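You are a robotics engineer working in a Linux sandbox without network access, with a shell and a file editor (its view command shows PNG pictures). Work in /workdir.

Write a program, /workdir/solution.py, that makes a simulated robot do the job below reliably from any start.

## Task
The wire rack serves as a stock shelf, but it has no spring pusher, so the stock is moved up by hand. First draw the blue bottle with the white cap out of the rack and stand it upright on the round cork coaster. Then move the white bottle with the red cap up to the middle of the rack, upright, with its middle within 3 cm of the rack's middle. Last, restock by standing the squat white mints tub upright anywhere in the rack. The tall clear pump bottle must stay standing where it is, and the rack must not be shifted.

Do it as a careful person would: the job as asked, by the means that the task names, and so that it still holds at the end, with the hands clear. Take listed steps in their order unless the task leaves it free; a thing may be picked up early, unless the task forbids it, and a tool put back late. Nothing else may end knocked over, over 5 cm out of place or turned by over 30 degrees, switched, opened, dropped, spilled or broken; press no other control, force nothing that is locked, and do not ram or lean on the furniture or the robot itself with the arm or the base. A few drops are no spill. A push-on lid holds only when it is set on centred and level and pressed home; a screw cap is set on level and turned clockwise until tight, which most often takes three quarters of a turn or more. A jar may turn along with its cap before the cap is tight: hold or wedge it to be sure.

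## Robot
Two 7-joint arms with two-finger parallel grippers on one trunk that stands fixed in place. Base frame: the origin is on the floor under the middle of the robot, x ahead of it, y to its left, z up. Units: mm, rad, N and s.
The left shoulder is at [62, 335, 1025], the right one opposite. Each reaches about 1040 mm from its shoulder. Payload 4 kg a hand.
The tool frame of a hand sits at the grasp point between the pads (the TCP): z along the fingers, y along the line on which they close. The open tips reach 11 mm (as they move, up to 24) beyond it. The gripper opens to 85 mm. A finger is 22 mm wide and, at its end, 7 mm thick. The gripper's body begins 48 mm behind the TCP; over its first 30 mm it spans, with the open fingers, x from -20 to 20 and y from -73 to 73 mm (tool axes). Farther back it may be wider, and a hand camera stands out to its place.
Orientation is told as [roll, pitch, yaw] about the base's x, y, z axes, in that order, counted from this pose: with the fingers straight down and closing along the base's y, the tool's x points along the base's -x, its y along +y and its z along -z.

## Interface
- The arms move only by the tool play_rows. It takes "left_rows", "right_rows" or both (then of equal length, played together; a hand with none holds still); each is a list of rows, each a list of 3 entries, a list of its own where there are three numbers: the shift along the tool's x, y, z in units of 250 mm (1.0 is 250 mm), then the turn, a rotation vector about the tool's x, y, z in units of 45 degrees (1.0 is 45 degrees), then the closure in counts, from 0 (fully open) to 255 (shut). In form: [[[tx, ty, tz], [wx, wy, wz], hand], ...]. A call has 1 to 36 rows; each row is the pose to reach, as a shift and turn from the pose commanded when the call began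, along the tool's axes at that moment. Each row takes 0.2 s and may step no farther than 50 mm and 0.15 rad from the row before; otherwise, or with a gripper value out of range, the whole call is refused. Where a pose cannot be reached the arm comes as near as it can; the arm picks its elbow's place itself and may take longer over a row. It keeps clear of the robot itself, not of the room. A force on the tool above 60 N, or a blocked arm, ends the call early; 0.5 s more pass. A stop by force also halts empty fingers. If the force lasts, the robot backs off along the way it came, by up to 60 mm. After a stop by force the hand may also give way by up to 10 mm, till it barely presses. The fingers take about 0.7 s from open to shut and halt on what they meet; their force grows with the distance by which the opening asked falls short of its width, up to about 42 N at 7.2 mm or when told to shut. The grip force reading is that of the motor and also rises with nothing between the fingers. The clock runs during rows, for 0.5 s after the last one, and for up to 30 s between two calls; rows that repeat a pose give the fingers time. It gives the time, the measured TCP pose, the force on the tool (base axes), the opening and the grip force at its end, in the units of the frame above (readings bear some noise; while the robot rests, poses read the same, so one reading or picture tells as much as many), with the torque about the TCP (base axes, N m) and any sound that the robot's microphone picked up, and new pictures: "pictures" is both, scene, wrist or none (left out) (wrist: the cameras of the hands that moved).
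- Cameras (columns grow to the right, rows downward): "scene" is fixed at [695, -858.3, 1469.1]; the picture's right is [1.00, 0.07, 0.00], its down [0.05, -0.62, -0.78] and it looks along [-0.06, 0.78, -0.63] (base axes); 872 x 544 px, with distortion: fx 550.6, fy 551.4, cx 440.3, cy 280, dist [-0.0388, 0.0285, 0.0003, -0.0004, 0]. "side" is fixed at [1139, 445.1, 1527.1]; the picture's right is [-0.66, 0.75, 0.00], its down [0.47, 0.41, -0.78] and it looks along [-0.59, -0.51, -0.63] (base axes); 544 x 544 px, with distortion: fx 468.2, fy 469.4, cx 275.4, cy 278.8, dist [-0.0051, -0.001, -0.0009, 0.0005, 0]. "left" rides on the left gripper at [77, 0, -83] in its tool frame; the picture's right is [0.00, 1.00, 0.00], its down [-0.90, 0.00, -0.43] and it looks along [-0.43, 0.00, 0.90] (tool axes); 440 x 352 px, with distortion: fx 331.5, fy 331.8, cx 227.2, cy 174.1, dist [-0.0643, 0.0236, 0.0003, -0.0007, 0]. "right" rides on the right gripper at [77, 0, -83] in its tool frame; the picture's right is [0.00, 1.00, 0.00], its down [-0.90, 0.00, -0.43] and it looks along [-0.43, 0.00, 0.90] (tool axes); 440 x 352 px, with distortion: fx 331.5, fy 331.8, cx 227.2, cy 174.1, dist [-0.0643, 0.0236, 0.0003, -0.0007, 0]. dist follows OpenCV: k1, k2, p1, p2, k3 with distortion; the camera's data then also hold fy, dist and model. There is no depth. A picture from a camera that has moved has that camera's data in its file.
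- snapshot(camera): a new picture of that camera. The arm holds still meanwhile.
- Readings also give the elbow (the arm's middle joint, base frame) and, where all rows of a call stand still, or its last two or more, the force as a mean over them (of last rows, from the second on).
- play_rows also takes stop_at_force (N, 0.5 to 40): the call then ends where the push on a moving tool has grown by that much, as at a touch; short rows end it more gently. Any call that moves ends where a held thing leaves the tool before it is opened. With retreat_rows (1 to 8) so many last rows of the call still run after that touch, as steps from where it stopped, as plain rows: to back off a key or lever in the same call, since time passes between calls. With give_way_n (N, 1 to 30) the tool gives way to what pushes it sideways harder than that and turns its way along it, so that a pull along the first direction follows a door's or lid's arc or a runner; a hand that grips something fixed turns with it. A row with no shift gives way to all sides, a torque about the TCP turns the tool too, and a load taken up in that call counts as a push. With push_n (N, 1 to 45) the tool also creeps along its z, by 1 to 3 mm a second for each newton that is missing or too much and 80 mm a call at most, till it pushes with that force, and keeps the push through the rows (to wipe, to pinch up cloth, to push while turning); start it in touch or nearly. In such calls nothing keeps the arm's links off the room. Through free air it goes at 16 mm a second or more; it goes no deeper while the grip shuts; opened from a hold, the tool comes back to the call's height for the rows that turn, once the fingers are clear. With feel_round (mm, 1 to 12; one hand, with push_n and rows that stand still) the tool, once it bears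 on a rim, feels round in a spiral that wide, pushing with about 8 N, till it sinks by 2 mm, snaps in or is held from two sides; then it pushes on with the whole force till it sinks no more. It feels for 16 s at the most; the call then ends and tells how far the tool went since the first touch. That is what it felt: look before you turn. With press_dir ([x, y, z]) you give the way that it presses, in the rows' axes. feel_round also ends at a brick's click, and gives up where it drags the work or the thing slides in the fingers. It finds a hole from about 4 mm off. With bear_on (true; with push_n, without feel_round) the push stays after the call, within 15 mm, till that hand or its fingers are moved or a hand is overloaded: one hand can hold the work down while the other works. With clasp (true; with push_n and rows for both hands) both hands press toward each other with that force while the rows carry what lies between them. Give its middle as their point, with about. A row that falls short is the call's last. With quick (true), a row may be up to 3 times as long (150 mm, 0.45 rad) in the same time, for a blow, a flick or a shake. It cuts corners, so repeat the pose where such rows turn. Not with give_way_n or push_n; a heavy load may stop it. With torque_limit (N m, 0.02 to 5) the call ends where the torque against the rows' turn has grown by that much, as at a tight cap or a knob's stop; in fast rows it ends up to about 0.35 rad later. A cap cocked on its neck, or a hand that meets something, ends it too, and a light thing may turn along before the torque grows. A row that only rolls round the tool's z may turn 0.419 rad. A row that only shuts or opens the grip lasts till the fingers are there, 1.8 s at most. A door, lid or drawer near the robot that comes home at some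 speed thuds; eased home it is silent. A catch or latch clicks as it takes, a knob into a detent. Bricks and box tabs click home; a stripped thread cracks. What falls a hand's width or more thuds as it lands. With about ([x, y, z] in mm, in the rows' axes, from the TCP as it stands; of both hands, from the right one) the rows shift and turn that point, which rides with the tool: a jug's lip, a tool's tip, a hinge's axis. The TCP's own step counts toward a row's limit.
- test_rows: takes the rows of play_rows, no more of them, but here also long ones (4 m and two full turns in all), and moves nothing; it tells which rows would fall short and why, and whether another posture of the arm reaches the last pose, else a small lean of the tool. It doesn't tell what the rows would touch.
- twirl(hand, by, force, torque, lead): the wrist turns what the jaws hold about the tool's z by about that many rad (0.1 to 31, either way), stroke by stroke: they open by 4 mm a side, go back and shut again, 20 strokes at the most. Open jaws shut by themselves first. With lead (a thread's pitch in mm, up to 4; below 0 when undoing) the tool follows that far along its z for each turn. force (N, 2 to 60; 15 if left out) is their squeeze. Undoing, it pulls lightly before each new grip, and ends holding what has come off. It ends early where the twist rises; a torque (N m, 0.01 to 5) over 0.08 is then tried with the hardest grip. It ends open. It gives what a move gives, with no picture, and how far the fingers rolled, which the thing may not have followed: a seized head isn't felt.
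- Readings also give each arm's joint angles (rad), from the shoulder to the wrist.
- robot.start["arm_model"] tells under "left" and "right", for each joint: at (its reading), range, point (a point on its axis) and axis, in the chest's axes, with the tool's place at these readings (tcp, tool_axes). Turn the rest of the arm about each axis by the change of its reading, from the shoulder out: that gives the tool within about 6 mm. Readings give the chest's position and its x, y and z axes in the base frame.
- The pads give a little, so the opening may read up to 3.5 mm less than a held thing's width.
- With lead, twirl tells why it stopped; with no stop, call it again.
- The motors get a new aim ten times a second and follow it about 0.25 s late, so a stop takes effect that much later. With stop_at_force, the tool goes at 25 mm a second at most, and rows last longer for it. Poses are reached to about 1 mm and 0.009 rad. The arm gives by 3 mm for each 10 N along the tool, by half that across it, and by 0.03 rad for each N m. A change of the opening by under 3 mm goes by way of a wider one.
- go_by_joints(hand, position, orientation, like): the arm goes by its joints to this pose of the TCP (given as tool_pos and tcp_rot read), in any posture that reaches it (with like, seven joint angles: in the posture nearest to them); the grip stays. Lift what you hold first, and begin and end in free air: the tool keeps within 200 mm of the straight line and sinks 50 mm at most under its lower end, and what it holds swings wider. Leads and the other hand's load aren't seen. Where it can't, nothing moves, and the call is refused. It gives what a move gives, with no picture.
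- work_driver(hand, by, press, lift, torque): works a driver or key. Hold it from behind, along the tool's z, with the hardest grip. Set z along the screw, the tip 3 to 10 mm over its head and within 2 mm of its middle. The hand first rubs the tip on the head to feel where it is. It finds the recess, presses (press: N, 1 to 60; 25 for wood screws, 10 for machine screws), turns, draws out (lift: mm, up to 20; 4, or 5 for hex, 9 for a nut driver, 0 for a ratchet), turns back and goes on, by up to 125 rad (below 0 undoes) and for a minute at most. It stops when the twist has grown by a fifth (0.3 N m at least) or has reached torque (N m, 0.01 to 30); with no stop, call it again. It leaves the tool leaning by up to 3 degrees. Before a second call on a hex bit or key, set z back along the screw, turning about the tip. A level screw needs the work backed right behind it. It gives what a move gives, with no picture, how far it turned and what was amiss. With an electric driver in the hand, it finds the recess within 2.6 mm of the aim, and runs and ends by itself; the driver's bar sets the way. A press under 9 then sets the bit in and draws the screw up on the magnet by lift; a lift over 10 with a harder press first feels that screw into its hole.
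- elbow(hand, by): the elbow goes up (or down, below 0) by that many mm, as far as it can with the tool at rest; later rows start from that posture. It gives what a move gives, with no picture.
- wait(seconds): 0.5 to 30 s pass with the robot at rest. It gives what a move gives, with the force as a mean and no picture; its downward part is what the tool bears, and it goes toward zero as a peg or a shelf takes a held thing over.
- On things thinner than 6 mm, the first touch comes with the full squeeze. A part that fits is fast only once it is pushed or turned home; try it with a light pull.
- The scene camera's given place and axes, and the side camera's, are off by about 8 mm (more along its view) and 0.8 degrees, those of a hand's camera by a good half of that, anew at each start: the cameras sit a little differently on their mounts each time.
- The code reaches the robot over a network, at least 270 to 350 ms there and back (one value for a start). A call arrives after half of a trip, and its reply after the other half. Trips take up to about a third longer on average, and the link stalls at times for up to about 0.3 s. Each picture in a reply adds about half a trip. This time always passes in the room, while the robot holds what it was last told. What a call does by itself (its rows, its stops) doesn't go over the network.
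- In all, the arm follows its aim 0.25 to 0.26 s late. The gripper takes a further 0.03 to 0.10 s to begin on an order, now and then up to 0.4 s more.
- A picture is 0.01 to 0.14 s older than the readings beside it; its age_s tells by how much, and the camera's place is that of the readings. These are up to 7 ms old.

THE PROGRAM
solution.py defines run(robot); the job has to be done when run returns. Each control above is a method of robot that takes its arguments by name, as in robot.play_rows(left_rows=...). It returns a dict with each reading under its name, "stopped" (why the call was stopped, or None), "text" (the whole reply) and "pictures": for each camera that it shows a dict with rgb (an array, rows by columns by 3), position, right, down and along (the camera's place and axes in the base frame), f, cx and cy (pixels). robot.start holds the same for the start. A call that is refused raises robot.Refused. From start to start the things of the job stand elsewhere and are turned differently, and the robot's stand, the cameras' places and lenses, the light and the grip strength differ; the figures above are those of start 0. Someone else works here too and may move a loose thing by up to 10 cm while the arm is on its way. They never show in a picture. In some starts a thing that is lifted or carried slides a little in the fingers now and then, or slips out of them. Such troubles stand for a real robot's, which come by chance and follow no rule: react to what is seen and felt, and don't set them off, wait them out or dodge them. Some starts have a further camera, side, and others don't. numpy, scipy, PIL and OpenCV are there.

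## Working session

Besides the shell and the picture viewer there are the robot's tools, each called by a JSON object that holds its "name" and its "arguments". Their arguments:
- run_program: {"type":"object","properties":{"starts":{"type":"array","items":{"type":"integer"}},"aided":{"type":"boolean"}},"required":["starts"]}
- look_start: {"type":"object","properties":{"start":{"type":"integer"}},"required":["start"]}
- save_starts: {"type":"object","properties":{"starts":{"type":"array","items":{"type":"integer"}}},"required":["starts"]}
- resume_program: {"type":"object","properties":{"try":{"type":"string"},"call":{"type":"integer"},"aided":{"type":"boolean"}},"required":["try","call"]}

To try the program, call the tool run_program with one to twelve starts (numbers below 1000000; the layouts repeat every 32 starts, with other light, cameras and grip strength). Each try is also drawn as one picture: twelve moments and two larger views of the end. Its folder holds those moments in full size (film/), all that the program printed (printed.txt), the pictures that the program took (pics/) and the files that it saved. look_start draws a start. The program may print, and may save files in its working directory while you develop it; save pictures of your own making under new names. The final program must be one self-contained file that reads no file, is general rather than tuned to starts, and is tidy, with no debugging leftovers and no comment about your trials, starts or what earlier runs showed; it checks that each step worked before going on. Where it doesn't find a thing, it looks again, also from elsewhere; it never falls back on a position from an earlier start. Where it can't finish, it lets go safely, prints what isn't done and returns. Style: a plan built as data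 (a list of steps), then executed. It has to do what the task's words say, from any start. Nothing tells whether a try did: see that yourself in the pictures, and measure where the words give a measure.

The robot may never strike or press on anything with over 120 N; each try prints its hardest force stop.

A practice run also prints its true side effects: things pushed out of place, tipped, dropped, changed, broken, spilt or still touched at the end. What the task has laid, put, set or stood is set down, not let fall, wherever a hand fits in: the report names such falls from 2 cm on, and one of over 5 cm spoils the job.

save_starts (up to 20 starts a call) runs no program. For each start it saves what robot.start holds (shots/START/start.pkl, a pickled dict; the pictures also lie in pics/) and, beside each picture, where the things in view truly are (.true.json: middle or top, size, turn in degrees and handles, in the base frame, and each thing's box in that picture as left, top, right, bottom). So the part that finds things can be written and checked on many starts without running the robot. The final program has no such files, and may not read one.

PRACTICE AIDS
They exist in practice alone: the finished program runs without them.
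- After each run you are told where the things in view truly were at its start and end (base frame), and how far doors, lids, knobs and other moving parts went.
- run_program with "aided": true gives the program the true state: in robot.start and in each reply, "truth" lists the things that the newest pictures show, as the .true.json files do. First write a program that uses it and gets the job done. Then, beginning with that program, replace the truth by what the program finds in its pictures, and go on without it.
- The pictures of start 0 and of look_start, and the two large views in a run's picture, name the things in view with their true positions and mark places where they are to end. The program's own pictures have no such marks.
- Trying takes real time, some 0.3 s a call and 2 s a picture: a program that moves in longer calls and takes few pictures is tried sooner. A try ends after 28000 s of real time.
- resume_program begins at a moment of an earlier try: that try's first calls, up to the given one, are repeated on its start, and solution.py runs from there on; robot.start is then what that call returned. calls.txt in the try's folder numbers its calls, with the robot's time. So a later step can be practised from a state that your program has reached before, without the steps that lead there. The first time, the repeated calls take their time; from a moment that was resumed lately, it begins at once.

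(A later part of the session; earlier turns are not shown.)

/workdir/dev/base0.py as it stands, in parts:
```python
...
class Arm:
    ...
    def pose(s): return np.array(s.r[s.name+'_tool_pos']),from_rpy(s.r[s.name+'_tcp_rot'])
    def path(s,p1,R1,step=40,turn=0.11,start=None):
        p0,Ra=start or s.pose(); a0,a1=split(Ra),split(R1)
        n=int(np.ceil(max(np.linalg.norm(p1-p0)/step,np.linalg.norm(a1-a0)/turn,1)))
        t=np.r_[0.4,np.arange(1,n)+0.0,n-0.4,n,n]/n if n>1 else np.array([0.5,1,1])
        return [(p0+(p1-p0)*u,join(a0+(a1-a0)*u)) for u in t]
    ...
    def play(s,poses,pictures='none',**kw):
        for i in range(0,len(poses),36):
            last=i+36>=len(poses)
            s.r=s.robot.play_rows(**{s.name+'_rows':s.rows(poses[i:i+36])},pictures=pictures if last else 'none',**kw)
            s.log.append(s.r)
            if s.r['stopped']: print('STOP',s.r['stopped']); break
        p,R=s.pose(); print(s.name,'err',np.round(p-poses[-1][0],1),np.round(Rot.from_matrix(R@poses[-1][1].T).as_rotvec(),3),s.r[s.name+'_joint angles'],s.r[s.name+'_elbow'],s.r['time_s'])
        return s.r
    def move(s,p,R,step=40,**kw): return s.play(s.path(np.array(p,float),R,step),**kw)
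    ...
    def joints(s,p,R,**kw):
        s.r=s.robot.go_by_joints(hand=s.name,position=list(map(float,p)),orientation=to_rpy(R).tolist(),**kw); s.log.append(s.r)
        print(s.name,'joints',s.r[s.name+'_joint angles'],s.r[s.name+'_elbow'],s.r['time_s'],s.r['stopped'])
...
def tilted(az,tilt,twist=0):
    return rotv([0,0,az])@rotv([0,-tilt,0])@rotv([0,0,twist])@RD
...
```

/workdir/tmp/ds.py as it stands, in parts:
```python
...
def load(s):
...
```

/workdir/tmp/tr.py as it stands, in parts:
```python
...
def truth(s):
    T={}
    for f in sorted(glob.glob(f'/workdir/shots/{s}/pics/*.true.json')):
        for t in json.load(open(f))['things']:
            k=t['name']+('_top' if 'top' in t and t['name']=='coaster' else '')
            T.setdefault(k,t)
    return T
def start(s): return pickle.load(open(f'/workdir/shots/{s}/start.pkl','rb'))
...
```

```bash
cd /workdir && cat dev/p2_vision.py
```

```text
# ---------------------------------------------------------------- pictures

def ramp(values, zero, one):
    return np.clip((values - zero) / (one - zero), 0, 1)


class View:
    """One picture: its camera, its colour classes, and what the robot hides in it."""

    def __init__(self, camera, picture, errors, robot_spheres):
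        self.camera, self.picture, self.errors = camera, picture, errors
        self.axes = np.column_stack([picture[key] for key in ("right", "down", "along")])
        self.rgb = cv2.GaussianBlur(picture["rgb"].astype(np.float32), (0, 0), 0.7)
        self.classify()
        self.robot_depth = np.full(self.rgb.shape[:2], np.inf, np.float32)
        pixels, depths = self.project(robot_spheres[:, :3])
        for i in np.argsort(-depths):
            if depths[i] > robot_spheres[i, 3] + 10 and np.abs(pixels[i]).max() < 2000:
                size = (1.15 * robot_spheres[i, 3] + 2) * picture["f"] / depths[i]
                cv2.circle(self.robot_depth, np.round(pixels[i]).astype(int), int(size), float(depths[i]), -1)

    def classify(self):
        """Colours are judged against the wood of the table, which takes out the light's cast."""
        red, green, blue = np.log(self.rgb + 12).transpose(2, 0, 1)
        cool, yellow = blue - red, green - red
        wood = (cool < -0.6) & (yellow > -0.65) & (green > 4.1)
        if wood.sum() > 500:
            cool, yellow, light = (c - np.median(c[wood]) for c in (cool, yellow, green))
        else:
            cool, yellow, light = cool + 1.1, yellow + 0.35, green - 4.9
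        not_red = ramp(yellow, -0.45, -0.25)
        self.colours = {
            "blue": ramp(cool - yellow, 0.6, 0.78) * ramp(light, -0.15, -0.4) * ramp(yellow, 0.75, 0.55),
            "red": ramp(yellow, -0.3, -0.55),
            "white": ramp(cool, 0.3, 0.55) * ramp(cool - yellow, 0.95, 0.75) * ramp(light, -0.65, -0.35) * not_red,
            "cork": ramp(cv2.medianBlur(cool, 5), 0.08, 0.2) * ramp(cv2.medianBlur(cool, 5), 0.6, 0.45),
            "wood": ramp(cool, 0.55, 0.4) * not_red,
        }
        brush = cv2.getStructuringElement(cv2.MORPH_ELLIPSE, (11, 11))
        thin = cv2.morphologyEx(np.minimum(cool, 1.2), cv2.MORPH_TOPHAT, brush)
        self.wires = cv2.GaussianBlur(np.minimum(thin, 0.9), (0, 0), 0.8)

    def pose(self, error=None):
        """The camera's place and axes, corrected by its mounting error (mm, mrad)."""
        error = self.errors[self.camera] if error is None else error
        return Pose(self.picture["position"] + self.axes @ error[:3], self.axes @ cv2.Rodrigues(error[3:] / 1000)[0])

    def project(self, points, error=None):
        """Pixels (column, row) and depths of points."""
        camera, picture = self.pose(error), self.picture
        local = (points - camera.p) @ camera.R
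        depth = np.maximum(local[..., 2], 1)
        x, y = local[..., 0] / depth, local[..., 1] / depth
        k1, k2, p1, p2, k3 = picture.get("dist", np.zeros(5))
        r2 = np.minimum(x * x + y * y, 1.5)
        radial = 1 + r2 * (k1 + r2 * (k2 + r2 * k3))
        x, y = (x * radial + 2 * p1 * x * y + p2 * (r2 + 2 * x * x),
                y * radial + 2 * p2 * x * y + p1 * (r2 + 2 * y * y))
        return np.stack([picture["f"] * x + picture["cx"],
                         picture.get("fy", picture["f"]) * y + picture["cy"]], -1), depth

    def sees(self, points, things=()):
        """Pixels of points, and which of them are in the picture and not hidden."""
        pixels, depths = self.project(points)
        seen = (depths > 20) & (pixels > 2).all(-1) & (pixels < np.array(self.rgb.shape[1::-1]) - 3).all(-1)
        seen[seen] = self.robot_depth[tuple(pixels[seen].astype(int).T[::-1])] > depths[seen]
        if things and seen.any():
            rays = points[seen, None] + np.arange(6, 260, 11)[:, None] * unit(self.pose().p - points[seen])[:, None]
            seen[seen] = np.min([thing.distance(rays).min(-1) for thing in things], axis=0) > -2.5
        return pixels, seen


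def sample(image, pixels):
    """An image's values at fractional pixels."""
    flat = pixels.reshape(-1, 2).astype(np.float32)
    padded = np.resize(flat, (len(flat) // 1024 + 1, 1024, 2))
    values = cv2.remap(image, padded, None, cv2.INTER_LINEAR)
    return values.reshape(-1, *image.shape[2:])[:len(flat)].reshape(pixels.shape[:-1] + image.shape[2:])


def mean_over_views(views, points, images, things=()):
    """For each image of a view, its mean at the points over the views that see them.

    Points that few views see are marked down."""
    total, count = 0, 0
    for view in views:
        pixels, seen = view.sees(points, things)
        total = total + np.array([sample(image, pixels) * seen for image in images(view)])
        count = count + seen
    return total / np.maximum(count + 0.3, 2.3)


def peaks(score, count, spacing):
    """Indices of the highest local maxima."""
    found = np.argwhere((score == ndimage.maximum_filter(score, spacing)) & (score > 0.4 * score.max()))
    return found[np.argsort(-score[tuple(found.T)])[:count]]


# ---------------------------------------------------------------- finding the rack

def search_rack(views):
    """Rough (x, y, yaw) of the rack: where its floor best matches the thin lines on the table."""
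    cell, half = 4, 56
    points = grid(np.arange(*AREA[0], cell), np.arange(*AREA[1], cell), [TABLE + 5])[:, :, 0]
    lines = mean_over_views(views, points, lambda view: [view.wires])[0]
    lines = cv2.GaussianBlur(ndimage.maximum_filter(lines, 2), (0, 0), 1.2).astype(np.float32)
    floor = rack_marks()[0][rack_marks()[0][:, 2] < RAIL_TOP]
    matches = []
    for yaw in np.radians(np.arange(-90, 90, 3)):
        pattern = np.zeros((2 * half + 1, 2 * half + 1), np.float32)
        np.add.at(pattern, tuple(np.round((floor @ about(2, yaw).T)[:, :2] / cell + half).astype(int).T), 1)
        match = cv2.filter2D(lines, -1, pattern - cv2.GaussianBlur(pattern, (0, 0), 6), borderType=cv2.BORDER_CONSTANT)
        matches.append((match.max(), *points.reshape(-1, 3)[match.argmax(), :2], yaw))
    return np.array(max(matches)[1:])


def match_wires(view, rack, roughly):
    """The rack's marks that show in a view, with the pixels and normals of the wires found there."""
    marks, directions = rack_marks()
    pixels, seen = view.sees(rack.to_base(marks))
    marks, directions, pixels = marks[seen], directions[seen], pixels[seen]
    normals = unit(view.project(rack.to_base(marks + directions))[0] - pixels)[:, ::-1] * (1, -1)
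    if roughly and len(marks):
        reach = 32 * view.picture["f"] / length(rack.p - view.pose().p)
        shifts = grid(*[np.arange(-reach, reach)] * 2).reshape(-1, 2)
        pixels = pixels + shifts[sample(view.wires, pixels + shifts[:, None]).sum(-1).argmax()]
    steps = np.arange(-3.5, 3.6, 0.25)
    profiles = sample(view.wires, pixels[:, None] + steps[:, None] * normals[:, None])
    best = steps[profiles.argmax(1)]
    good = (profiles.max(1) > 0.15) & (np.abs(best) < steps[-1])
    return marks[good], (pixels + best[:, None] * normals)[good], normals[good], len(marks)


def fit_rack(views, start, calibrate=False, roughly=True):
    """Fits the rack's (x, y, yaw), and on request the cameras' errors. Also gives the share of wire found."""
    errors = views[0].errors
    cameras = sorted({view.camera for view in views}) if calibrate else []
    spread = np.ravel([(3, 3, 4, 5, 5, 5) if camera in SIDES else (5, 5, 8, 9, 9, 9) for camera in cameras])
    x = np.r_[start[:2], 100 * start[2], np.ravel([errors[camera] for camera in cameras])]

    def unpack(x):
        return rack_pose(x[0], x[1], x[2] / 100), dict(zip(cameras, x[3:].reshape(-1, 6)))

    def misfit(x):
        rack, trial = unpack(x)
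        offsets = [((view.project(rack.to_base(marks), trial.get(view.camera))[0] - pixels) * normals).sum(-1)
                   for view, (marks, pixels, normals, _) in zip(views, matches)]
        return np.concatenate(offsets + [x[3:] / spread, (x[:2] - start[:2]) / 100])

    for scale in (4, 1.5, 0.8, 0.6)[0 if roughly else 1:]:
        matches = [match_wires(view, unpack(x)[0], roughly and scale == 4) for view in views]
        fit = least_squares(misfit, x, loss="soft_l1" if scale > 1 else "cauchy", f_scale=scale, max_nfev=12)
        x = fit.x
        errors.update(unpack(x)[1])
    found = (np.abs(fit.fun[:-len(x) + 1]) < 1).sum() / max(sum(match[3] for match in matches), 100)
    return x[:3] / (1, 1, 100), found


# ---------------------------------------------------------------- finding the things

class Edges(NamedTuple):
    """Points of a thing's silhouette (in its frame) and what a view shows there."""
    points: np.ndarray
    pixels: np.ndarray                          # the nearest edge of the right colour
    normals: np.ndarray                         # outward, in mm for each pixel
    strength: np.ndarray
    filled: np.ndarray                          # how well the colour just inside agrees


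@lru_cache
def rim_points(outline):
    return np.vstack([ring(radius, height, 32) for height, radius in outline])


def silhouette(view, pose, outline):
    """Evenly spread points round a part as a view sees it, and their outward normals."""
    rims = rim_points(outline)
    pixels, depths = view.project(pose.to_base(rims))
    if depths.min() < 20:
        return np.zeros((0, 3)), np.zeros((0, 2))
    corners = cv2.convexHull(pixels.astype(np.float32), returnPoints=False)[:, 0]
    corners = np.r_[corners, corners[0]]
    sides = np.diff(pixels[corners], axis=0)
    ends = np.r_[0, np.cumsum(length(sides))]
    spots = np.arange(0, ends[-1], max(6 * view.picture["f"] / depths.mean(), 3))
    points = np.column_stack([np.interp(spots, ends, values) for values in rims[corners].T])
    return points, unit(sides[np.searchsorted(ends, spots, "right") - 1])[:, ::-1] * (1, -1)


def match_edges(view, thing, others, reach):
    """Looks for the edges of a thing within reach (mm) of where they should be."""
    pose, parts = thing.pose, []
    mm = max(length(thing.middle - view.pose().p), 60) / view.picture["f"]
    steps = np.arange(-reach / mm - 3.5, reach / mm + 3.6, 0.5)
    for colour, outline in SHAPES[thing.name]:
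        points, normals = silhouette(view, pose, outline)
        pixels, seen = view.sees(pose.to_base(points), [thing, *others])
        points, normals, pixels = points[seen], normals[seen], pixels[seen]
        across = pixels[:, None] + steps[:, None] * normals[:, None]
        rgb, belongs = sample(view.rgb, across), sample(view.colours[colour], across)
        change = length(rgb[:, 5:-3] - rgb[:, 3:-5]) / 170
        score = change * belongs[:, :-8] * (1 - 0.7 * belongs[:, 8:])
        best = (score * np.exp(-0.5 * (steps[4:-4] / steps[-1]) ** 2)).argmax(1)
        near = np.clip(best[:, None] + np.arange(-3, 4), 0, score.shape[1] - 1)
        weights = np.take_along_axis(change, near, 1) ** 2 + 1e-9
        offsets = (steps[4:-4][near] * weights).sum(1) / weights.sum(1)
        filled = np.mean([sample(view.colours[colour], pixels - (1.5 + depth / mm) * normals) for depth in (1, 7)], 0)
        parts.append((points, pixels + offsets[:, None] * normals, normals * mm,
                      ramp(score.max(1), 0.015, 0.08), filled))
    return Edges(*map(np.concatenate, zip(*parts)))


def fit_thing(views, start, others, reaches=(14, 9, 6, 4, 3), upright=False):
    """Moves a thing onto its edges in the views. Gives it, and the share of its outline that agrees.

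    The share is None where too little of it is in sight. An upright thing keeps its height and axis."""
    across = start.pose.R[:, :2]
    views = [view for view in views if view.sees(start.pose.to_base(thing_spheres(start.name)[::6, :3]))[1].any()]
    if not views:
        return start, None

    def place(x):
        if upright:
            return Thing(start.name, start.foot + (x[0], x[1], 0), UP)
        axis = unit(start.axis + across @ x[3:] / 50)
        return Thing(start.name, start.middle + x[:3] - axis * start.height / 2, axis)

    def offsets(x):
        pose = place(x).pose
        return np.concatenate([((view.project(pose.to_base(edges.points))[0] - edges.pixels) * edges.normals).sum(-1)
                               for view, edges in zip(views, matches)])

    x = np.zeros(2 if upright else 5)
    for reach in reaches:
        matches = [match_edges(view, place(x), others, reach) for view in views]
        strength = np.concatenate([edges.strength for edges in matches])
        if len(strength) < 25:
            return start, None
        fineness = np.concatenate([1 / np.maximum(length(edges.normals), 1) for edges in matches])
        now = offsets(x)
        slopes = np.column_stack([offsets(x + step) - now for step in np.eye(len(x))])
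        step = np.zeros(len(x))
        for _ in range(6):
            weights = strength * fineness / (1 + ((now + slopes @ step) / (reach / 3)) ** 2)
            normal = slopes.T @ (weights[:, None] * slopes) + 0.3 * np.eye(len(x))
            step = np.linalg.solve(normal, -slopes.T @ (weights * now))
        x = x + step
    on_edge = strength * ramp(np.abs(offsets(x) * fineness), 2, 1)
    return place(x), on_edge.mean() * np.concatenate([edges.filled for edges in matches]).mean()


def directions(count):
    """Axes spread evenly from straight up to a little below level."""
    z = np.linspace(1, -0.3, count)
    angles = 2.39996 * np.arange(count)
    return np.c_[np.sqrt(1 - z * z) * np.cos(angles), np.sqrt(1 - z * z) * np.sin(angles), z]


class Volume:
    """For each small cube over the table, how much of each colour the views see there."""
    CELL = 8

    def __init__(self, views):
        self.points = grid(*(np.arange(*span, self.CELL) for span in (*AREA, (TABLE + 4, TABLE + 205))))
        names = ("blue", "red", "white")
        self.colours = dict(zip(names, mean_over_views(views, self.points, lambda v: [v.colours[n] for n in names])))

    def take_out(self, thing):
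        taken = thing.distance(self.points) < 6
        for values in self.colours.values():
            values[taken] = 0

    def guesses(self, name):
        """Poses in which a thing would cover its colours well."""
        colour, outline = SHAPES[name][0]
        (low, radius), (high, _) = outline[0], outline[-1]
        blobs = ndimage.gaussian_filter(self.colours[colour] ** 2, 0.6 * radius / self.CELL, mode="constant")
        axes = directions(300)
        frames, guesses = turn(swing(UP, axes)), []
        for centre in self.points[tuple(peaks(blobs, 7 if colour == "white" else 3, 7).T)]:
            slides = np.linspace(-0.3, 0.3, 5) * (high - low) + (low + high) / 2
            poses = Pose(centre - slides[:, None, None] * axes, frames)
            score = 0
            for part_colour, part in SHAPES[name]:
                heights = np.linspace(part[0][0] + 4, part[-1][0] - 4, 7)
                points = poses.to_base(np.vstack([ring(0.6 * np.interp(h, *zip(*part)), h, 5) for h in heights]))
                values = lookup(self.colours[part_colour], (points - self.points[0, 0, 0]) / self.CELL)
                score = score + (values * (points[..., 2] > TABLE)).mean(-1) * np.sqrt(part[-1][0] - part[0][0])
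            for _ in range(3):
                slide, best = np.unravel_index(score.argmax(), score.shape)
                guesses.append((score.max(), Thing(name, poses.p[slide, best], axes[best])))
                score[:, axes @ axes[best] > 0.85] = 0
            guesses.append((guesses[-3][0], Thing(name, np.r_[centre[:2], TABLE], UP)))
        return [thing for score, thing in guesses if score > 0.6 * max(score for score, _ in guesses)]


def coaster_guesses(views, things):
    """Places where a disc of cork stands out from the wood round it."""
    cell = 5
    points = grid(np.arange(*AREA[0], cell), np.arange(*AREA[1], cell), [TABLE + 5])[:, :, 0]
    cork = mean_over_views(views, points, lambda view: [view.colours["cork"]], things)[0].astype(np.float32)
    radii = length(grid(*[np.arange(-15, 16) * cell] * 2))
    disc, round_it = radii < 46, (radii > 56) & (radii < 75)
    match = cv2.filter2D(cork, -1, disc / disc.sum() - 0.7 * round_it / round_it.sum(), borderType=cv2.BORDER_CONSTANT)
    return [Thing(COASTER, np.r_[spot[:2], TABLE], UP) for spot in points[tuple(peaks(match, 4, 11).T)]]


def best_fit(views, guesses, others):
    """The guess that fits the views best and lies on the table without running into other things."""
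    def rate(guess, reaches):
        thing, share = fit_thing(views, guess, others, reaches, upright=guess.name == COASTER)
        spheres = thing_spheres(thing.name)
        centres = thing.pose.to_base(spheres[:, :3])
        gaps = np.min([centres[:, 2] - TABLE] + [other.distance(centres) for other in others], axis=0) - spheres[:, 3]
        afloat = (centres[:, 2] - spheres[:, 3]).min() - TABLE
        return thing, (share or 0) * ramp(gaps.min(), -16, -6) * ramp(afloat, 70, 25)

    rough = sorted((rate(guess, (16, 8)) for guess in guesses), key=lambda fit: -fit[1])
    return max((rate(thing, (12, 8, 5, 3)) for thing, _ in rough[:4]), key=lambda fit: fit[1], default=(None, 0))


def find_spout(views, pump):
    """The tip of the pump's spout: the way in which something white stands out from its head."""
    head = pump.point(pump.height - 5)
    ways = ring(1, 0, 36) @ pump.pose.R.T
    points = head + np.arange(16, 37, 4)[:, None] * ways[:, None]
    white = mean_over_views(views, points, lambda view: [view.colours["white"]])[0]
    return head + 35 * ways[white.mean(-1).argmax()]


def search_things(views):
    """All things that the views show, each with the share of its outline that agrees."""
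    volume, things, shares = Volume(views), {}, {}
    for name in SHAPES:
        others = list(things.values())
        guesses = coaster_guesses(views, others) if name == COASTER else volume.guesses(name)
        thing, shares[name] = best_fit(views, guesses, others)
        if shares[name] > 0.15:
            things[name] = thing
            volume.take_out(thing)
    for name, thing in things.items():
        others = [other for other in things.values() if other is not thing]
        things[name], shares[name] = fit_thing(views, thing, others, (5, 3), upright=name == COASTER)
    if PUMP in things:
        things[PUMP].spout = find_spout(views, things[PUMP])
    return things, shares
```

```bash
cd /workdir && cat dev/base0.py dev/e2.py tmp/pt.py tmp/ds.py tmp/tr.py
```

```text
import pickle, time
import numpy as np
from scipy.spatial.transform import Rotation as Rot
UP=np.array([0,0,1.]); TABLE=768.
R0=np.diag([-1.,1,-1]); RD=np.diag([1.,-1,-1])
def unit(v): return v/np.linalg.norm(v,axis=-1,keepdims=True)
def rotv(v): return Rot.from_rotvec(v).as_matrix()
def from_rpy(r): return Rot.from_euler('xyz',r).as_matrix()@R0
def to_rpy(R): return Rot.from_matrix(R@R0).as_euler('xyz')
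def split(R):
    z=R[:,2]; ax=np.cross(-UP,z); n=np.linalg.norm(ax)
    s=ax/max(n,1e-9)*np.arctan2(n,-z[2]); M=rotv(-s)@R
    return np.array([s[0],s[1],np.arctan2(M[1,0],M[0,0])])
def join(a): return rotv([a[0],a[1],0])@rotv([0,0,a[2]])@RD
class Arm:
    def __init__(s,robot,name,log):
        s.robot,s.name,s.log=robot,name,log; s.grip=0; s.r=robot.start
    def pose(s): return np.array(s.r[s.name+'_tool_pos']),from_rpy(s.r[s.name+'_tcp_rot'])
    def path(s,p1,R1,step=40,turn=0.11,start=None):
        p0,Ra=start or s.pose(); a0,a1=split(Ra),split(R1)
        n=int(np.ceil(max(np.linalg.norm(p1-p0)/step,np.linalg.norm(a1-a0)/turn,1)))
        t=np.r_[0.4,np.arange(1,n)+0.0,n-0.4,n,n]/n if n>1 else np.array([0.5,1,1])
        return [(p0+(p1-p0)*u,join(a0+(a1-a0)*u)) for u in t]
    def rows(s,poses):
        p0,Ra=s.pose()
        return [[(Ra.T@(p-p0)/250).tolist(),(Rot.from_matrix(Ra.T@R).as_rotvec()/(np.pi/4)).tolist(),s.grip] for p,R in poses]
    def play(s,poses,pictures='none',**kw):
        for i in range(0,len(poses),36):
            last=i+36>=len(poses)
            s.r=s.robot.play_rows(**{s.name+'_rows':s.rows(poses[i:i+36])},pictures=pictures if last else 'none',**kw)
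            s.log.append(s.r)
            if s.r['stopped']: print('STOP',s.r['stopped']); break
        p,R=s.pose(); print(s.name,'err',np.round(p-poses[-1][0],1),np.round(Rot.from_matrix(R@poses[-1][1].T).as_rotvec(),3),s.r[s.name+'_joint angles'],s.r[s.name+'_elbow'],s.r['time_s'])
        return s.r
    def move(s,p,R,step=40,**kw): return s.play(s.path(np.array(p,float),R,step),**kw)
    def hand(s,g,**kw):
        s.grip=g; return s.play([s.pose()]*2,**kw)
    def joints(s,p,R,**kw):
        s.r=s.robot.go_by_joints(hand=s.name,position=list(map(float,p)),orientation=to_rpy(R).tolist(),**kw); s.log.append(s.r)
        print(s.name,'joints',s.r[s.name+'_joint angles'],s.r[s.name+'_elbow'],s.r['time_s'],s.r['stopped'])
CAM=np.array([77.,0,-83])
def tilted(az,tilt,twist=0):
    return rotv([0,0,az])@rotv([0,-tilt,0])@rotv([0,0,twist])@RD
def view(target,az,tilt,d):
    R=tilted(az,tilt+0.445); along=R@unit(np.array([-0.43,0,0.9]))
    return np.array(target)-along*d-R@CAM,R
def T(r,name):
    for t in r['truth']:
        if t['name']==name: return t
def run(robot):
    log=[robot.start]; t0=time.time()
    A={n:Arm(robot,n,log) for n in ('left','right')}
    rack=np.array(T(robot.start,'wire rack')['top'])
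    for n,sg in (('left',1),('right',-1)):
        A[n].joints([480,sg*480,1100],tilted(0,0.6))
    for c in ('scene','side'):
        if c in robot.start['pictures']: log.append(robot.snapshot(camera=c))
    for n,sg,other in (('left',1,'coaster'),('right',-1,'mints tub')):
        a=A[n]; sh=np.array([62,sg*335,1025])
        az0=np.arctan2(*(rack-sh)[1::-1])
        t=T(robot.start,other); o=np.array(t.get('top',t.get('centre')))
        az1=np.arctan2(*(o-sh)[1::-1])
        for tg,az,tilt,d in ((o,az1,0.4,400),(rack+[0,0,30],az0-sg*0.8,0.7,450),(rack+[0,0,30],az0,0.3,420)):
            a.move(*view(tg,az,tilt,d),pictures='wrist')
        a.move([480,sg*480,1100],tilted(0,0.6))
    pickle.dump(log,open('log.pkl','wb'))
from ds import *
import time
exec(open('/workdir/dev/p1_geometry.py').read()+open('/workdir/dev/p2_vision.py').read())
np.set_printoptions(linewidth=200,suppress=True,precision=1)
def rspheres(st):
    S=[]
    for h in SIDES:
        pose=Pose(np.array(st[h+'_tool_pos']),Rotation.from_euler('xyz',st[h+'_tcp_rot']).as_matrix()@np.diag([-1,1,-1]))
        hs=hand_spheres(round(min(st[h+'_opening'],85))); S.append(np.c_[pose.to_base(hs[:,:3]),hs[:,3]])
        c=np.vstack([line(shoulder(h),st[h+'_elbow'],30),line(st[h+'_elbow'],wrist(pose),30)]); S.append(np.c_[c,np.full(len(c),50)])
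    return np.vstack(S)
NAMES={BLUE:'hand lotion bottle',WHITE:'lens cleaner bottle',PUMP:'hand gel bottle',TUB:'mints tub',COASTER:'coaster_top'}
MID={BLUE:57.5,WHITE:57.5,PUMP:80,TUB:26,COASTER:6}
def setup(s,cams=('scene','side','left','right')):
    S,V,T=load(s); errors={c:np.zeros(6) for c in ('scene','side','left','right')}
    v0=[View(c,p,errors,rspheres(st)) for c,p,st,i in V if i==0 and c in cams]; vs=[View(c,p,errors,rspheres(st)) for c,p,st,i in V if i>0 and c in cams]
    return v0,vs,T
def draw(vs,things,rack,fn,idx=None):
    ims=[]
    for v in (vs if idx is None else [vs[i] for i in idx]):
        im=v.picture['rgb'].copy(); im[np.isfinite(v.robot_depth)]//=2
        for t in things.values():
            for col,o in SHAPES[t.name]:
                P,n=silhouette(v,t.pose,o); u,seen=v.sees(t.pose.to_base(P),list(things.values()))
                for q,k in zip(u,seen): cv2.circle(im,np.round(q).astype(int),0,(0,255,0) if k else (255,0,255),-1)
            if t.spout is not None: cv2.circle(im,np.round(v.project(t.spout)[0]).astype(int),2,(0,0,255),-1)
        if v.camera not in SIDES:
            u=v.project(rack.p)[0].astype(int); im=im[max(u[1]-200,0):,max(u[0]-220,0):][:352,:440]; im=cv2.copyMakeBorder(im,0,352-im.shape[0],0,440-im.shape[1],0)
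        ims.append(im)
    while len(ims)%4: ims.append(ims[0]*0)
    cv2.imwrite(fn,np.vstack([np.hstack(ims[i:i+4]) for i in range(0,len(ims),4)])[...,::-1])
if __name__=='__main__':
  cams=('scene','side','left','right') if 'noside' not in sys.argv else ('scene','left','right')
  for s in [int(a) for a in sys.argv[1:] if a.isdigit()] or STARTS:
    v0,vs,T=setup(s,cams); tr=np.array(T['wire rack_top']['top'][:2]); t0=time.time()
    r0=search_rack(v0); r1=search_rack(vs); r,f=fit_rack(vs,r1,True); t1=time.time()
    things,sh=search_things(vs)
    print(s,'rack',r0[:2]-tr,r1[:2]-tr,r[:2]-tr,np.degrees(r[2]).round(1),round(f,2),'t',round(t1-t0,1),round(time.time()-t1,1),end=' | ')
    for n in SHAPES:
        t=T[NAMES[n]]
        print(n[:4],(things[n].point(MID[n])-t.get('centre',t.get('top')),round(np.degrees(things[n].tilt)-t.get('tilt',0))) if n in things else 'NONE',round(float(sh[n] or 0),2),end='; ')
    print(); pickle.dump((r,{n:(t.foot,t.axis,t.spout) for n,t in things.items()}),open(f'/workdir/tmp/w{s}.pkl','wb'))
    draw(vs,things,rack_pose(*r),f'/workdir/tmp/p{s}.png')
import sys,pickle,glob,re; sys.path.insert(0,'/workdir/tmp')
import numpy as np, cv2
from cam import project
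STARTS=[32,35,41,52,55,56,59,60,61,62,47,57]
def load(s):
    log=pickle.load(open(f'/workdir/runs/004_start{s}/log.pkl','rb'))
    V=[];T={};st={}
    for i,r in enumerate(log):
        st.update({k:v for k,v in r.items() if k.startswith(('left_','right_'))})
        for t in r['truth']: T.setdefault(t['name']+('_top' if 'top' in t else ''),t)
        for c,p in r['pictures'].items(): V.append((c,p,dict(st),i))
    return log[0],V,T
import json,glob,pickle,numpy as np
def truth(s):
    T={}
    for f in sorted(glob.glob(f'/workdir/shots/{s}/pics/*.true.json')):
        for t in json.load(open(f))['things']:
            k=t['name']+('_top' if 'top' in t and t['name']=='coaster' else '')
            T.setdefault(k,t)
    return T
def start(s): return pickle.load(open(f'/workdir/shots/{s}/start.pkl','rb'))
if __name__=='__main__':
  import os
  for s in sorted(int(x) for x in os.listdir('/workdir/shots')):
    T=truth(s); S=start(s)
    print('==',s,list(S['pictures']), S['pictures']['scene']['position'], S['left_tool_pos'],S['right_tool_pos'],S['chest position'])
    for k,t in sorted(T.items()):
        if k in('coaster_top','gel pump collar'): continue
        print('   ',k,t.get('centre',t.get('top')),t.get('size'),t.get('yaw'),t.get('tilt'),t.get('foot_top_z'),t.get('handles',''))
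```

View /workdir/tmp/p32.png

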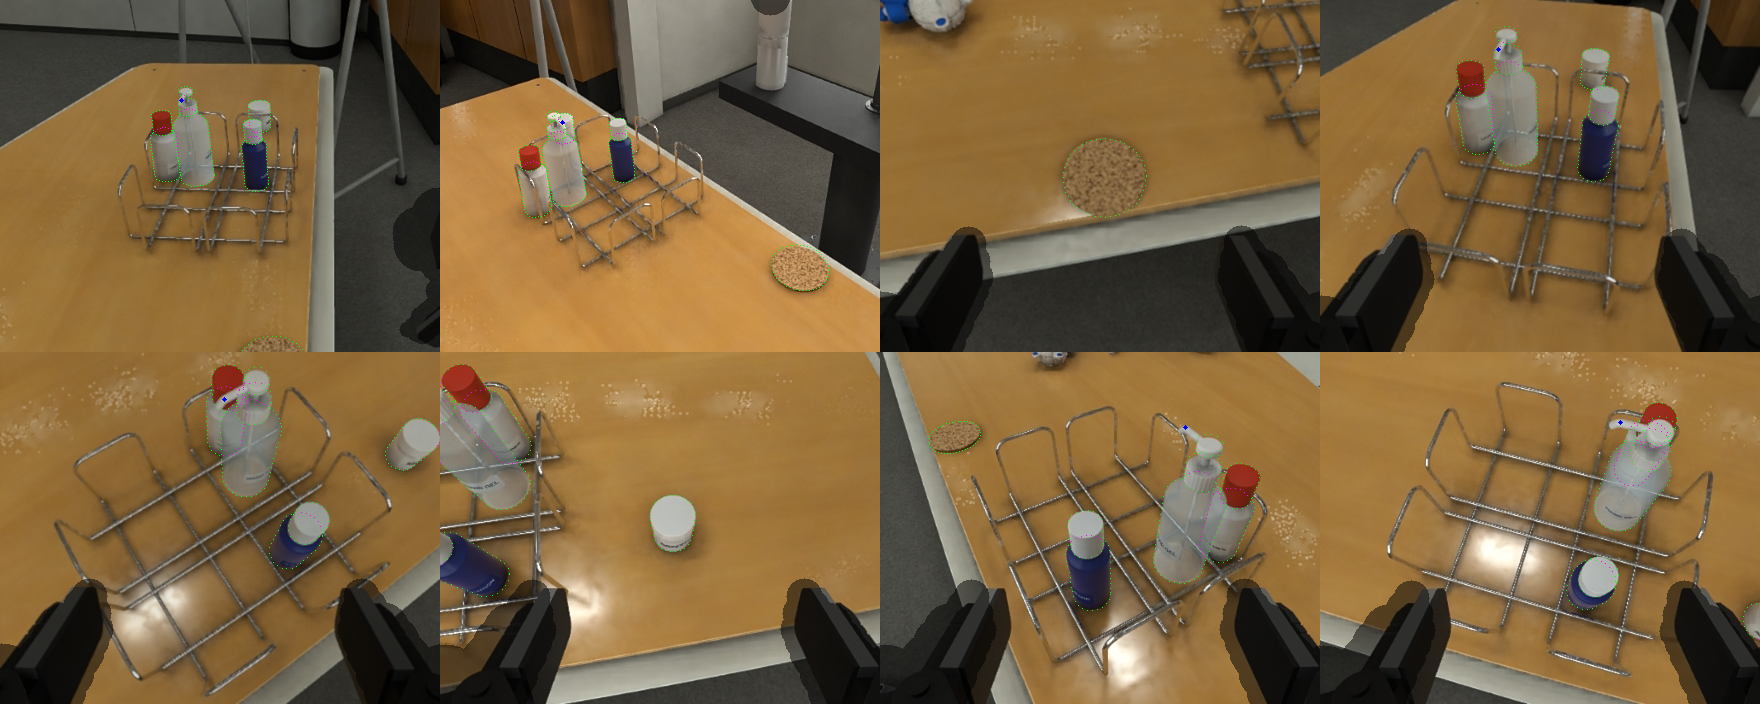

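```bash
cd /workdir && ls start0/pics shots/0 shots/0/pics && cat shots/0/pics/000_scene.true.json | head -c 3500; cat runs/004_start32/printed.txt | tail -20; python -c "
import pickle,pprint
S=pickle.load(open('shots/0/start.pkl','rb'))
pprint.pprint(S['arm_model'],width=200)
print(S.keys())
"
```

```text
shots/0:
pics
start.pkl

shots/0/pics:
000_left.json
000_left.png
000_left.true.json
000_right.json
000_right.png
000_right.true.json
000_scene.json
000_scene.png
000_scene.true.json
000_side.json
000_side.png
000_side.true.json

start0/pics:
000_left.json
000_left.png
000_right.json
000_right.png
000_scene.json
000_scene.png
000_side.json
000_side.png
{"time_s": 0.0, "things": [{"name": "hand lotion bottle", "centre": [702.0, -214.0, 825.0], "size": [48.0, 48.0, 115.0], "yaw": -90.0, "tilt": 0, "foot_top_z": [768.0, 883.0], "box": [452, 322, 482, 378]}, {"name": "coaster", "top": [633.0, 227.0, 774.0], "size": [80.0, 80.0], "yaw": 82.0}, {"name": "lens cleaner bottle", "centre": [890.0, -242.0, 827.0], "size": [52.0, 52.0, 115.0], "yaw": -91.0, "tilt": 4, "foot_top_z": [768.0, 886.0], "box": [564, 338, 601, 398]}, {"name": "wire rack", "top": [767.0, -156.0, 778.0], "size": [280.0, 240.0], "yaw": -90.0}, {"name": "mints tub", "centre": [720.0, -449.0, 794.0], "size": [48.0, 48.0, 52.0], "yaw": -90.0, "tilt": 0, "foot_top_z": [768.0, 820.0], "box": [455, 482, 491, 510]}, {"name": "hand gel bottle", "centre": [827.0, -233.0, 848.0], "size": [68.0, 68.0, 160.0], "yaw": -92.0, "tilt": 0, "foot_top_z": [768.0, 928.0], "box": [519, 309, 571, 395]}, {"name": "hand lotion cap", "centre": [702.0, -214.0, 892.0], "size": [34.0, 34.0, 36.0], "yaw": -90.0, "tilt": 0, "foot_top_z": [874.0, 910.0], "box": [457, 299, 480, 330]}, {"name": "coaster", "centre": [633.0, 227.0, 771.0],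 "size": [100.0, 100.0, 6.0], "yaw": 82.0, "tilt": 0, "foot_top_z": [768.0, 774.0], "box": [422, 214, 465, 239]}, {"name": "mints cap", "centre": [720.0, -449.0, 820.0], "size": [51.0, 51.0, 18.0], "yaw": -90.0, "tilt": 0, "foot_top_z": [811.0, 829.0], "box": [454, 453, 494, 495]}, {"name": "gel pump", "centre": [827.0, -226.0, 961.0], "handles": [[827.0, -233.0, 968.0]], "moves": "slides", "axis": [0.0, 0.0, -1.0], "now": -0.0, "shut_open": [0.0, 14.0], "box": [546, 274, 564, 303]}, {"name": "gel pump collar", "centre": [827.0, -233.0, 860.0], "size": [34.0, 34.0, 164.0], "yaw": -92.0, "tilt": 0, "foot_top_z": [778.0, 942.0], "box": [539, 296, 564, 378]}]}left joints [-0.503, -0.035, 0.052, 1.897, -0.433, 0.799, 0.787] [44.5, 330.8, 1447.2] 5.8 None
right joints [-0.885, -0.024, -0.316, 1.885, -0.447, 0.806, 0.803] [45.8, -322.3, 1445.2] 11.7 None
left err [ 0.8 -1.3 -1.7] [0.002 0.009 0.003] [0.265, -0.065, 0.098, 2.363, -0.963, 0.01, 0.977] [35.1, 340.3, 1444.6] 16.1
left err [-0.3  2.4  1.2] [-0.002 -0.003 -0.001] [-0.005, 0.895, 0.131, 1.04, -1.29, 1.393, 1.89] [388.6, 338.4, 1286.0] 20.9
left err [ 0.7 -1.3  2. ] [ 0.005  0.    -0.001] [0.988, 0.6, 0.721, 1.237, -0.682, 0.742, 0.45] [200.0, 131.4, 1367.9] 24.8
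left err [ 0.   1.2 -2.3] [-0.003 -0.002 -0.001] [0.852, -0.208, 1.22, 1.927, -0.059, 0.73, 0.449] [14.2, 397.6, 1438.9] 29.4
right err [ 0.3 -1.4  0.7] [-0.    -0.002  0.003] [-0.375, 0.108, -0.195, 2.103, 0.073, 0.086, -0.049] [99.5, -351.1, 1439.7] 31.9
right err [ 0.1  1.4 -0.9] [-0.004  0.007 -0.011] [-1.148, 1.047, -1.248, 1.466, -0.188, 0.85, 1.485] [199.7, -661.4, 1240.4] 36.8
right err [-1.   0.4  0.8] [ 0.003 -0.003  0.004] [0.047, 0.248, -0.229, 1.686, 0.108, 0.466, -0.072] [162.2, -332.6, 1432.7] 40.9
right err [-0.4  0.   1.1] [0.002 0.002 0.003] [-0.552, -0.031, 0.005, 1.89, -0.429, 0.808, 0.782] [45.3, -329.7, 1442.7] 44.4
{'left': {'at': [0.39235, 0.3941, -0.2899, 1.20742, 0.10996, 1.55491, 2.47889],
          'axis': [[0.0, 0.0, -1.0], [0.3823, 0.924, 0.0], [0.3547, -0.1468, 0.9234], [0.6102, 0.7846, -0.1097], [0.7882, -0.6152, -0.0157], [0.6153, 0.7883, 0.0], [0.0002, -0.0001, -1.0]],
          'point': [[60.0, 330.0, -128.4], [62.1, 335.0, 0.0], [139.1, 310.0, 194.3], [209.9, 274.1, 389.2], [370.3, 140.9, 386.6], [453.6, 75.6, 385.0], [453.6, 75.4, 217.5]],
          'range': [[-3.05433, 3.05433], [-2.19911, 2.19911], [-3.05433, 3.05433], [0.03491, 2.53073], [-3.05433, 3.05433], [-2.04204, 2.04204], [-3.05433, 3.05433]],
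          'slides': [False, False, False, False, False, False, False],
          'tcp': [453.6, 75.4, 75.5],
          'tool_axes': [[-1.0, 0.0001, -0.0002], [0.0001, 1.0, -0.0001], [0.0002, -0.0001, -1.0]]},
 'right': {'at': [2.08916, -0.57823, 1.44112, 1.57254, 0.57491, 1.63869, 2.5124],
           'axis': [[0.0, 0.0, 1.0], [-0.8687, -0.4954, 0.0], [-0.2708, 0.4748, -0.8374], [-0.5237, 0.6573, 0.542], [-0.8073, -0.5861, -0.0692], [-0.5875, 0.8092, -0.0006], [-0.0015, -0.0004, 1.0]],
           'point': [[60.0, -330.0, -128.4], [64.7, -327.3, 0.0], [127.2, -424.1, 176.2], [180.8, -519.8, 355.8], [345.7, -393.4, 373.7], [431.1, -331.2, 381.0], [431.3, -331.0, 213.6]],
           'range': [[-3.05433, 3.05433], [-2.19911, 2.19911], [-3.05433, 3.05433], [0.03491, 2.53073], [-3.05433, 3.05433], [-2.04204, 2.04204], [-3.05433, 3.05433]],
           'slides': [False, False, False, False, False, False, False],
           'tcp': [431.5, -330.9, 71.5],
           'tool_axes': [[-1.0, 0.0012, -0.0015], [0.0012, 1.0, 0.0004], [0.0015, 0.0004, -1.0]]}}
dict_keys(['stopped', 'text', 'time_s', 'left_tool_pos', 'left_tcp_rot', 'left_ft_force', 'left_wrist_torque', 'left_opening', 'left_gripper_force', 'left_joint angles', 'left_elbow', 'right_tool_pos', 'right_tcp_rot', 'right_ft_force', 'right_wrist_torque', 'right_opening', 'right_gripper_force', 'right_joint angles', 'right_elbow', 'chest position', 'chest axes', 'pictures', 'arm_model'])
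```

```bash
cd /workdir && cat > tmp/worlds.py <<'EOF'
import sys; sys.path.insert(0,'/workdir/tmp')
import numpy as np, tr
def layout(s):
    T=tr.truth(s); out={}
    def ax(b,c,mid):
        if b not in T: return None
        cb=np.array(T[b]['centre'])
        a=np.array([0,0,1.])
        if c in T:
            a=np.array(T[c].get('centre') if 'handles' not in T[c] else T[c]['handles'][0])-cb; a/=np.linalg.norm(a)
            if T[b]['tilt']<2: a=np.array([0,0,1.])
        elif T[b]['tilt']>5: print('no cap',s,b)
        return cb-a*mid,a
    out['blue']=ax('hand lotion bottle','hand lotion cap',57.5)
    capn=[k for k in T if 'lens' in k and 'bottle' not in k]
    out['white']=ax('lens cleaner bottle',capn[0] if capn else None,57.5)
    out['pump']=ax('hand gel bottle','gel pump',80)
    out['tub']=ax('mints tub','mints cap',26)
    c=T.get('coaster_top'); out['coaster']=(np.array(c['top'])-[0,0,6],np.array([0,0,1.])) if c else None
    sp=None
    if 'gel pump' in T and out['pump']:
        f,a=out['pump']; d=np.array(T['gel pump']['centre'])-f; d-=a*(d@a); sp=f+a*195+35*d/np.linalg.norm(d)
    out['spout']=sp; out['rack']=np.array(T['wire rack']['top'][:2]); out['yaw']=T['wire rack']['yaw']
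    out['names']=set(T)
    return out
if __name__=='__main__':
    np.set_printoptions(precision=0,suppress=True)
    for s in range(32):
        L=layout(s); r=np.r_[L['rack'],768]
        f=lambda k:'None' if L[k] is None else f"{(L[k][0]-r).round().astype(int).tolist()}"+('' if L[k][1][2]>0.997 else f"{L[k][1].round(2).tolist()}")
        print(s,L['rack'].astype(int).tolist(),*[k[0]+f(k) for k in('blue','white','pump','tub','coaster')])
    print(set.union(*[layout(s)['names'] for s in range(32)]))
EOF
python tmp/worlds.py | sed 's/, /,/g'
```

```text
0 [767,-156] b[-65,-58,0] w[123,-86,2] p[60,-77,0] t[-47,-293,0] c[-134,383,0]
1 [772,-204] b[-70,0,0] w[70,0,0] p[55,-82,0] t[-52,-285,0] c[27,446,0]
2 [832,96] b[-37,78,0] w[60,85,0] p[50,-82,0] t[-62,-285,0] c[-31,311,0]
no cap 3 lens cleaner bottle
no cap 3 hand gel bottle
3 [772,-121] b[-76,-15,30][-0.03,-1.0,-0.08] w[69,9,4] p[55,-88,3] t[-52,-265,0] c[-56,374,0]
4 [832,99] b[-37,78,0] w[60,0,0] p[51,-83,0] t[-62,-285,0] c[25,442,0]
5 [837,36] b[-36,90,0] w[70,87,0] p[180,-81,0] t[-17,-285,0] c[-48,462,0]
6 [822,-14] b[-70,-70,0] w[68,-70,0] p[55,-201,0] t[-52,-355,0] c[-1,267,0]
7 [822,115] b[-70,-70,0] w[68,-70,0] p[55,-206,0] t[-52,-375,0] c[12,195,0]
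no cap 8 hand lotion bottle
8 [805,-15] b[-46,70,-32] w[66,-1,0] p[72,-201,0] t[-35,-315,0] c[-70,386,0]
no cap 9 hand lotion bottle
no cap 9 lens cleaner bottle
9 [872,155] b[-80,-73,-32] w[11,-41,-20] p[60,-79,0] t[-52,-285,0] c[3,291,0]
no cap 10 hand gel bottle
10 [822,4] b[-70,70,0] w[70,70,0] p[70,-3,3] t[-52,-215,0] c[-69,421,0]
11 [767,-204] b[-65,-59,0] w[123,-87,2] p[55,-72,0] t[-47,-294,0] c[54,416,0]
12 [822,170] b[-70,0,0] w[70,0,0] p[55,80,1] t[-52,-285,0] c[-120,473,0]
13 [822,188] b[-70,-70,0] w[68,-70,0] p[55,-241,0] t[-52,-355,0] c[17,332,0]
14 [822,-19] b[-65,-81,0] w[67,-90,0] p[55,-206,0] t[-52,-375,0] c[-132,378,0]
15 [831,-15] b[41,-1,0] w[140,0,0] p[176,-81,0] t[18,-285,0] c[-52,547,0]
16 [782,146] b[-37,78,0] w[60,85,0] p[50,-81,0] t[-62,-285,0] c[-92,554,0]
17 [817,-205] b[-65,-58,0] w[123,-86,2] p[59,-78,0] t[-47,-293,0] c[-36,378,0]
no cap 18 hand gel bottle
18 [822,-5] b[-70,70,0] w[70,70,0] p[65,-1,3] t[-52,-215,0] c[21,471,0]
19 [822,-59] b[-70,70,0] w[70,70,0] p[55,-81,0] t[-52,-215,0] c[-28,547,0]
no cap 20 lens cleaner bottle
20 [722,-73] b[-64,36,24][0.11,0.99,0.08] w[62,91,2] p[60,-72,0] t[-52,-285,0] c[29,446,0]
21 [872,-56] b[-70,-70,0] w[52,-80,0] p[55,-222,0] t[-52,-335,0] c[-147,344,0]
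22 [682,-154] b[-37,78,0] w[60,85,0] p[50,-81,0] t[-62,-285,0] c[-15,544,0]
no cap 23 hand lotion bottle
23 [839,-9] b[-57,136,-30] w[53,-5,0] p[47,-72,0] t[-69,-255,0] c[-36,550,0]
24 [872,103] b[-70,0,0] w[69,-1,0] p[61,83,57][-0.98,0.13,-0.18] t[-52,-285,0] c[-12,357,0]
25 [698,-15] b[-50,0,0] w[126,0,0] p[41,-88,54][-0.98,0.1,-0.17] t[-32,-285,0] c[85,310,0]
26 [767,-192] b[-65,-78,0] w[123,-86,2] p[55,-71,0] t[-47,-293,0] c[-126,488,0]
no cap 27 hand lotion bottle
no cap 27 hand gel bottle
27 [877,97] b[-36,-9,-30] w[65,82,0] p[38,-96,-5] t[-57,-293,0] c[-59,460,0]
no cap 28 hand lotion bottle
no cap 28 lens cleaner bottle
28 [822,-134] b[-62,77,-32] w[56,76,-30] p[54,-83,0] t[-52,-285,0] c[61,444,0]
no cap 29 lens cleaner bottle
no cap 29 hand gel bottle
29 [822,163] b[-70,60,0] w[62,91,2] p[68,-107,-36] t[-52,-235,0] c[-83,549,0]
30 [778,-40] b[-64,49,42][-0.84,-0.51,-0.18] w[175,-60,0] p[177,-151,0] t[-8,-310,0] c[-71,438,0]
31 [872,-199] b[-70,70,0] w[70,70,0] p[55,-82,0] t[-52,-215,0] c[-80,541,0]
no cap 3 lens cleaner bottle
no cap 3 hand gel bottle
no cap 8 hand lotion bottle
no cap 9 hand lotion bottle
no cap 9 lens cleaner bottle
no cap 10 hand gel bottle
no cap 18 hand gel bottle
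no cap 20 lens cleaner bottle
no cap 23 hand lotion bottle
no cap 27 hand lotion bottle
no cap 27 hand gel bottle
no cap 28 hand lotion bottle
no cap 28 lens cleaner bottle
no cap 29 lens cleaner bottle
no cap 29 hand gel bottle
{'lens cleaner cap','mints cap','coaster','hand gel bottle','hand lotion bottle','hand lotion cap','gel pump','coaster_top','wire rack','mints tub','gel pump collar','lens cleaner bottle'}
```

```bash
cd /workdir && sed -i "s/^        p,R=s.pose(); print(s.name,'err'.*/        p,R=s.pose(); LOG(s.name,'err',np.round(p-poses[-1][0],1),'F',s.r[s.name+'_ft_force'],'T',s.r[s.name+'_wrist_torque'],'op',s.r[s.name+'_opening'],s.r[s.name+'_gripper_force'],s.r['time_s'],s.r['stopped'])/; s/^        print(s.name,'joints'/        LOG(s.name,'joints'/; s/if s.r\['stopped'\]: print('STOP',s.r\['stopped'\]); break/if s.r['stopped']: break/" dev/base0.py && cat >> dev/base0.py <<'EOF'
def LOG(*a):
    with open('log.txt','a') as f: print(*a,file=f)
EOF
cat > dev/e3.py <<'EOF'
def run(robot):
    log=[robot.start]
    A={n:Arm(robot,n,log) for n in ('left','right')}
    for n,sg in (('left',1),('right',-1)):
        A[n].joints([480,sg*480,1100],tilted(0,0.6))
    def tru(name):
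        r=robot.snapshot(camera='scene')
        return [t for t in r['truth'] if t['name']==name][0]
    rack=np.array(tru('wire rack')['top'])
    co=[t for t in robot.snapshot(camera='scene')['truth'] if t['name']=='coaster' and 'top' in t][0]['top']
    for hand,name,mid,h,goal,w in (('left','hand lotion bottle',57.5,125,np.array(co),34),('left','lens cleaner bottle',57.5,125,rack,37),('right','mints tub',26,50,rack+[0,-0,0]+[2,85,0],51)):
        a=A[hand]; sg=1 if hand=='left' else -1; sh=np.array([62,sg*335,1025])
        if name=='mints tub': goal=rack+[2,85,0]
        foot=np.array(tru(name)['centre'])-[0,0,mid]; LOG('---',name,foot,goal)
        az=lambda p:np.arctan2(*(p-sh)[1::-1])
        R=tilted(az(foot),0.7); p=foot+[0,0,h]
        a.grip=int(255-3*(w+20))
        a.move(p-R[:,2]*60+[0,0,100],R); a.move(p-R[:,2]*50,R,pictures='wrist')
        LOG(tru(name))
        a.move(p,R,step=15); a.move(p,R); a.hand(255,pictures='wrist'); LOG(tru(name))
        a.move(p+[0,0,20],R,step=10); a.move(p+[0,0,220 if name=='mints tub' else 130],R,pictures='wrist'); LOG(tru(name))
        R2=tilted(az(goal),0.7); q=goal+[0,0,h]
        a.move(q+[0,0,220 if name=='mints tub' else 130],R2); a.move(q+[0,0,12],R2,step=25); a.move(q+[0,0,12],R2,pictures='both'); LOG(tru(name))
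        a.play([(q+[0,0,12-k],R2) for k in np.arange(1.5,20,1.5)],stop_at_force=3); LOG(a.r['text'][:400]); LOG(a.pose()[0]-q,tru(name))
        r=robot.wait(seconds=0.5); LOG(r[hand+'_ft_force'])
        a.hand(int(255-3*(w+20)),pictures='wrist'); LOG(tru(name))
        a.move(q-R2[:,2]*50,R2,step=15); a.move(q-R2[:,2]*50+[0,0,150],R2); a.move([480,sg*480,1100],tilted(0,0.6)); LOG(tru(name))
    pickle.dump(log,open('log.pkl','wb'))
EOF
cat dev/base0.py dev/e3.py > solution.py
```

```text
(no output)
```

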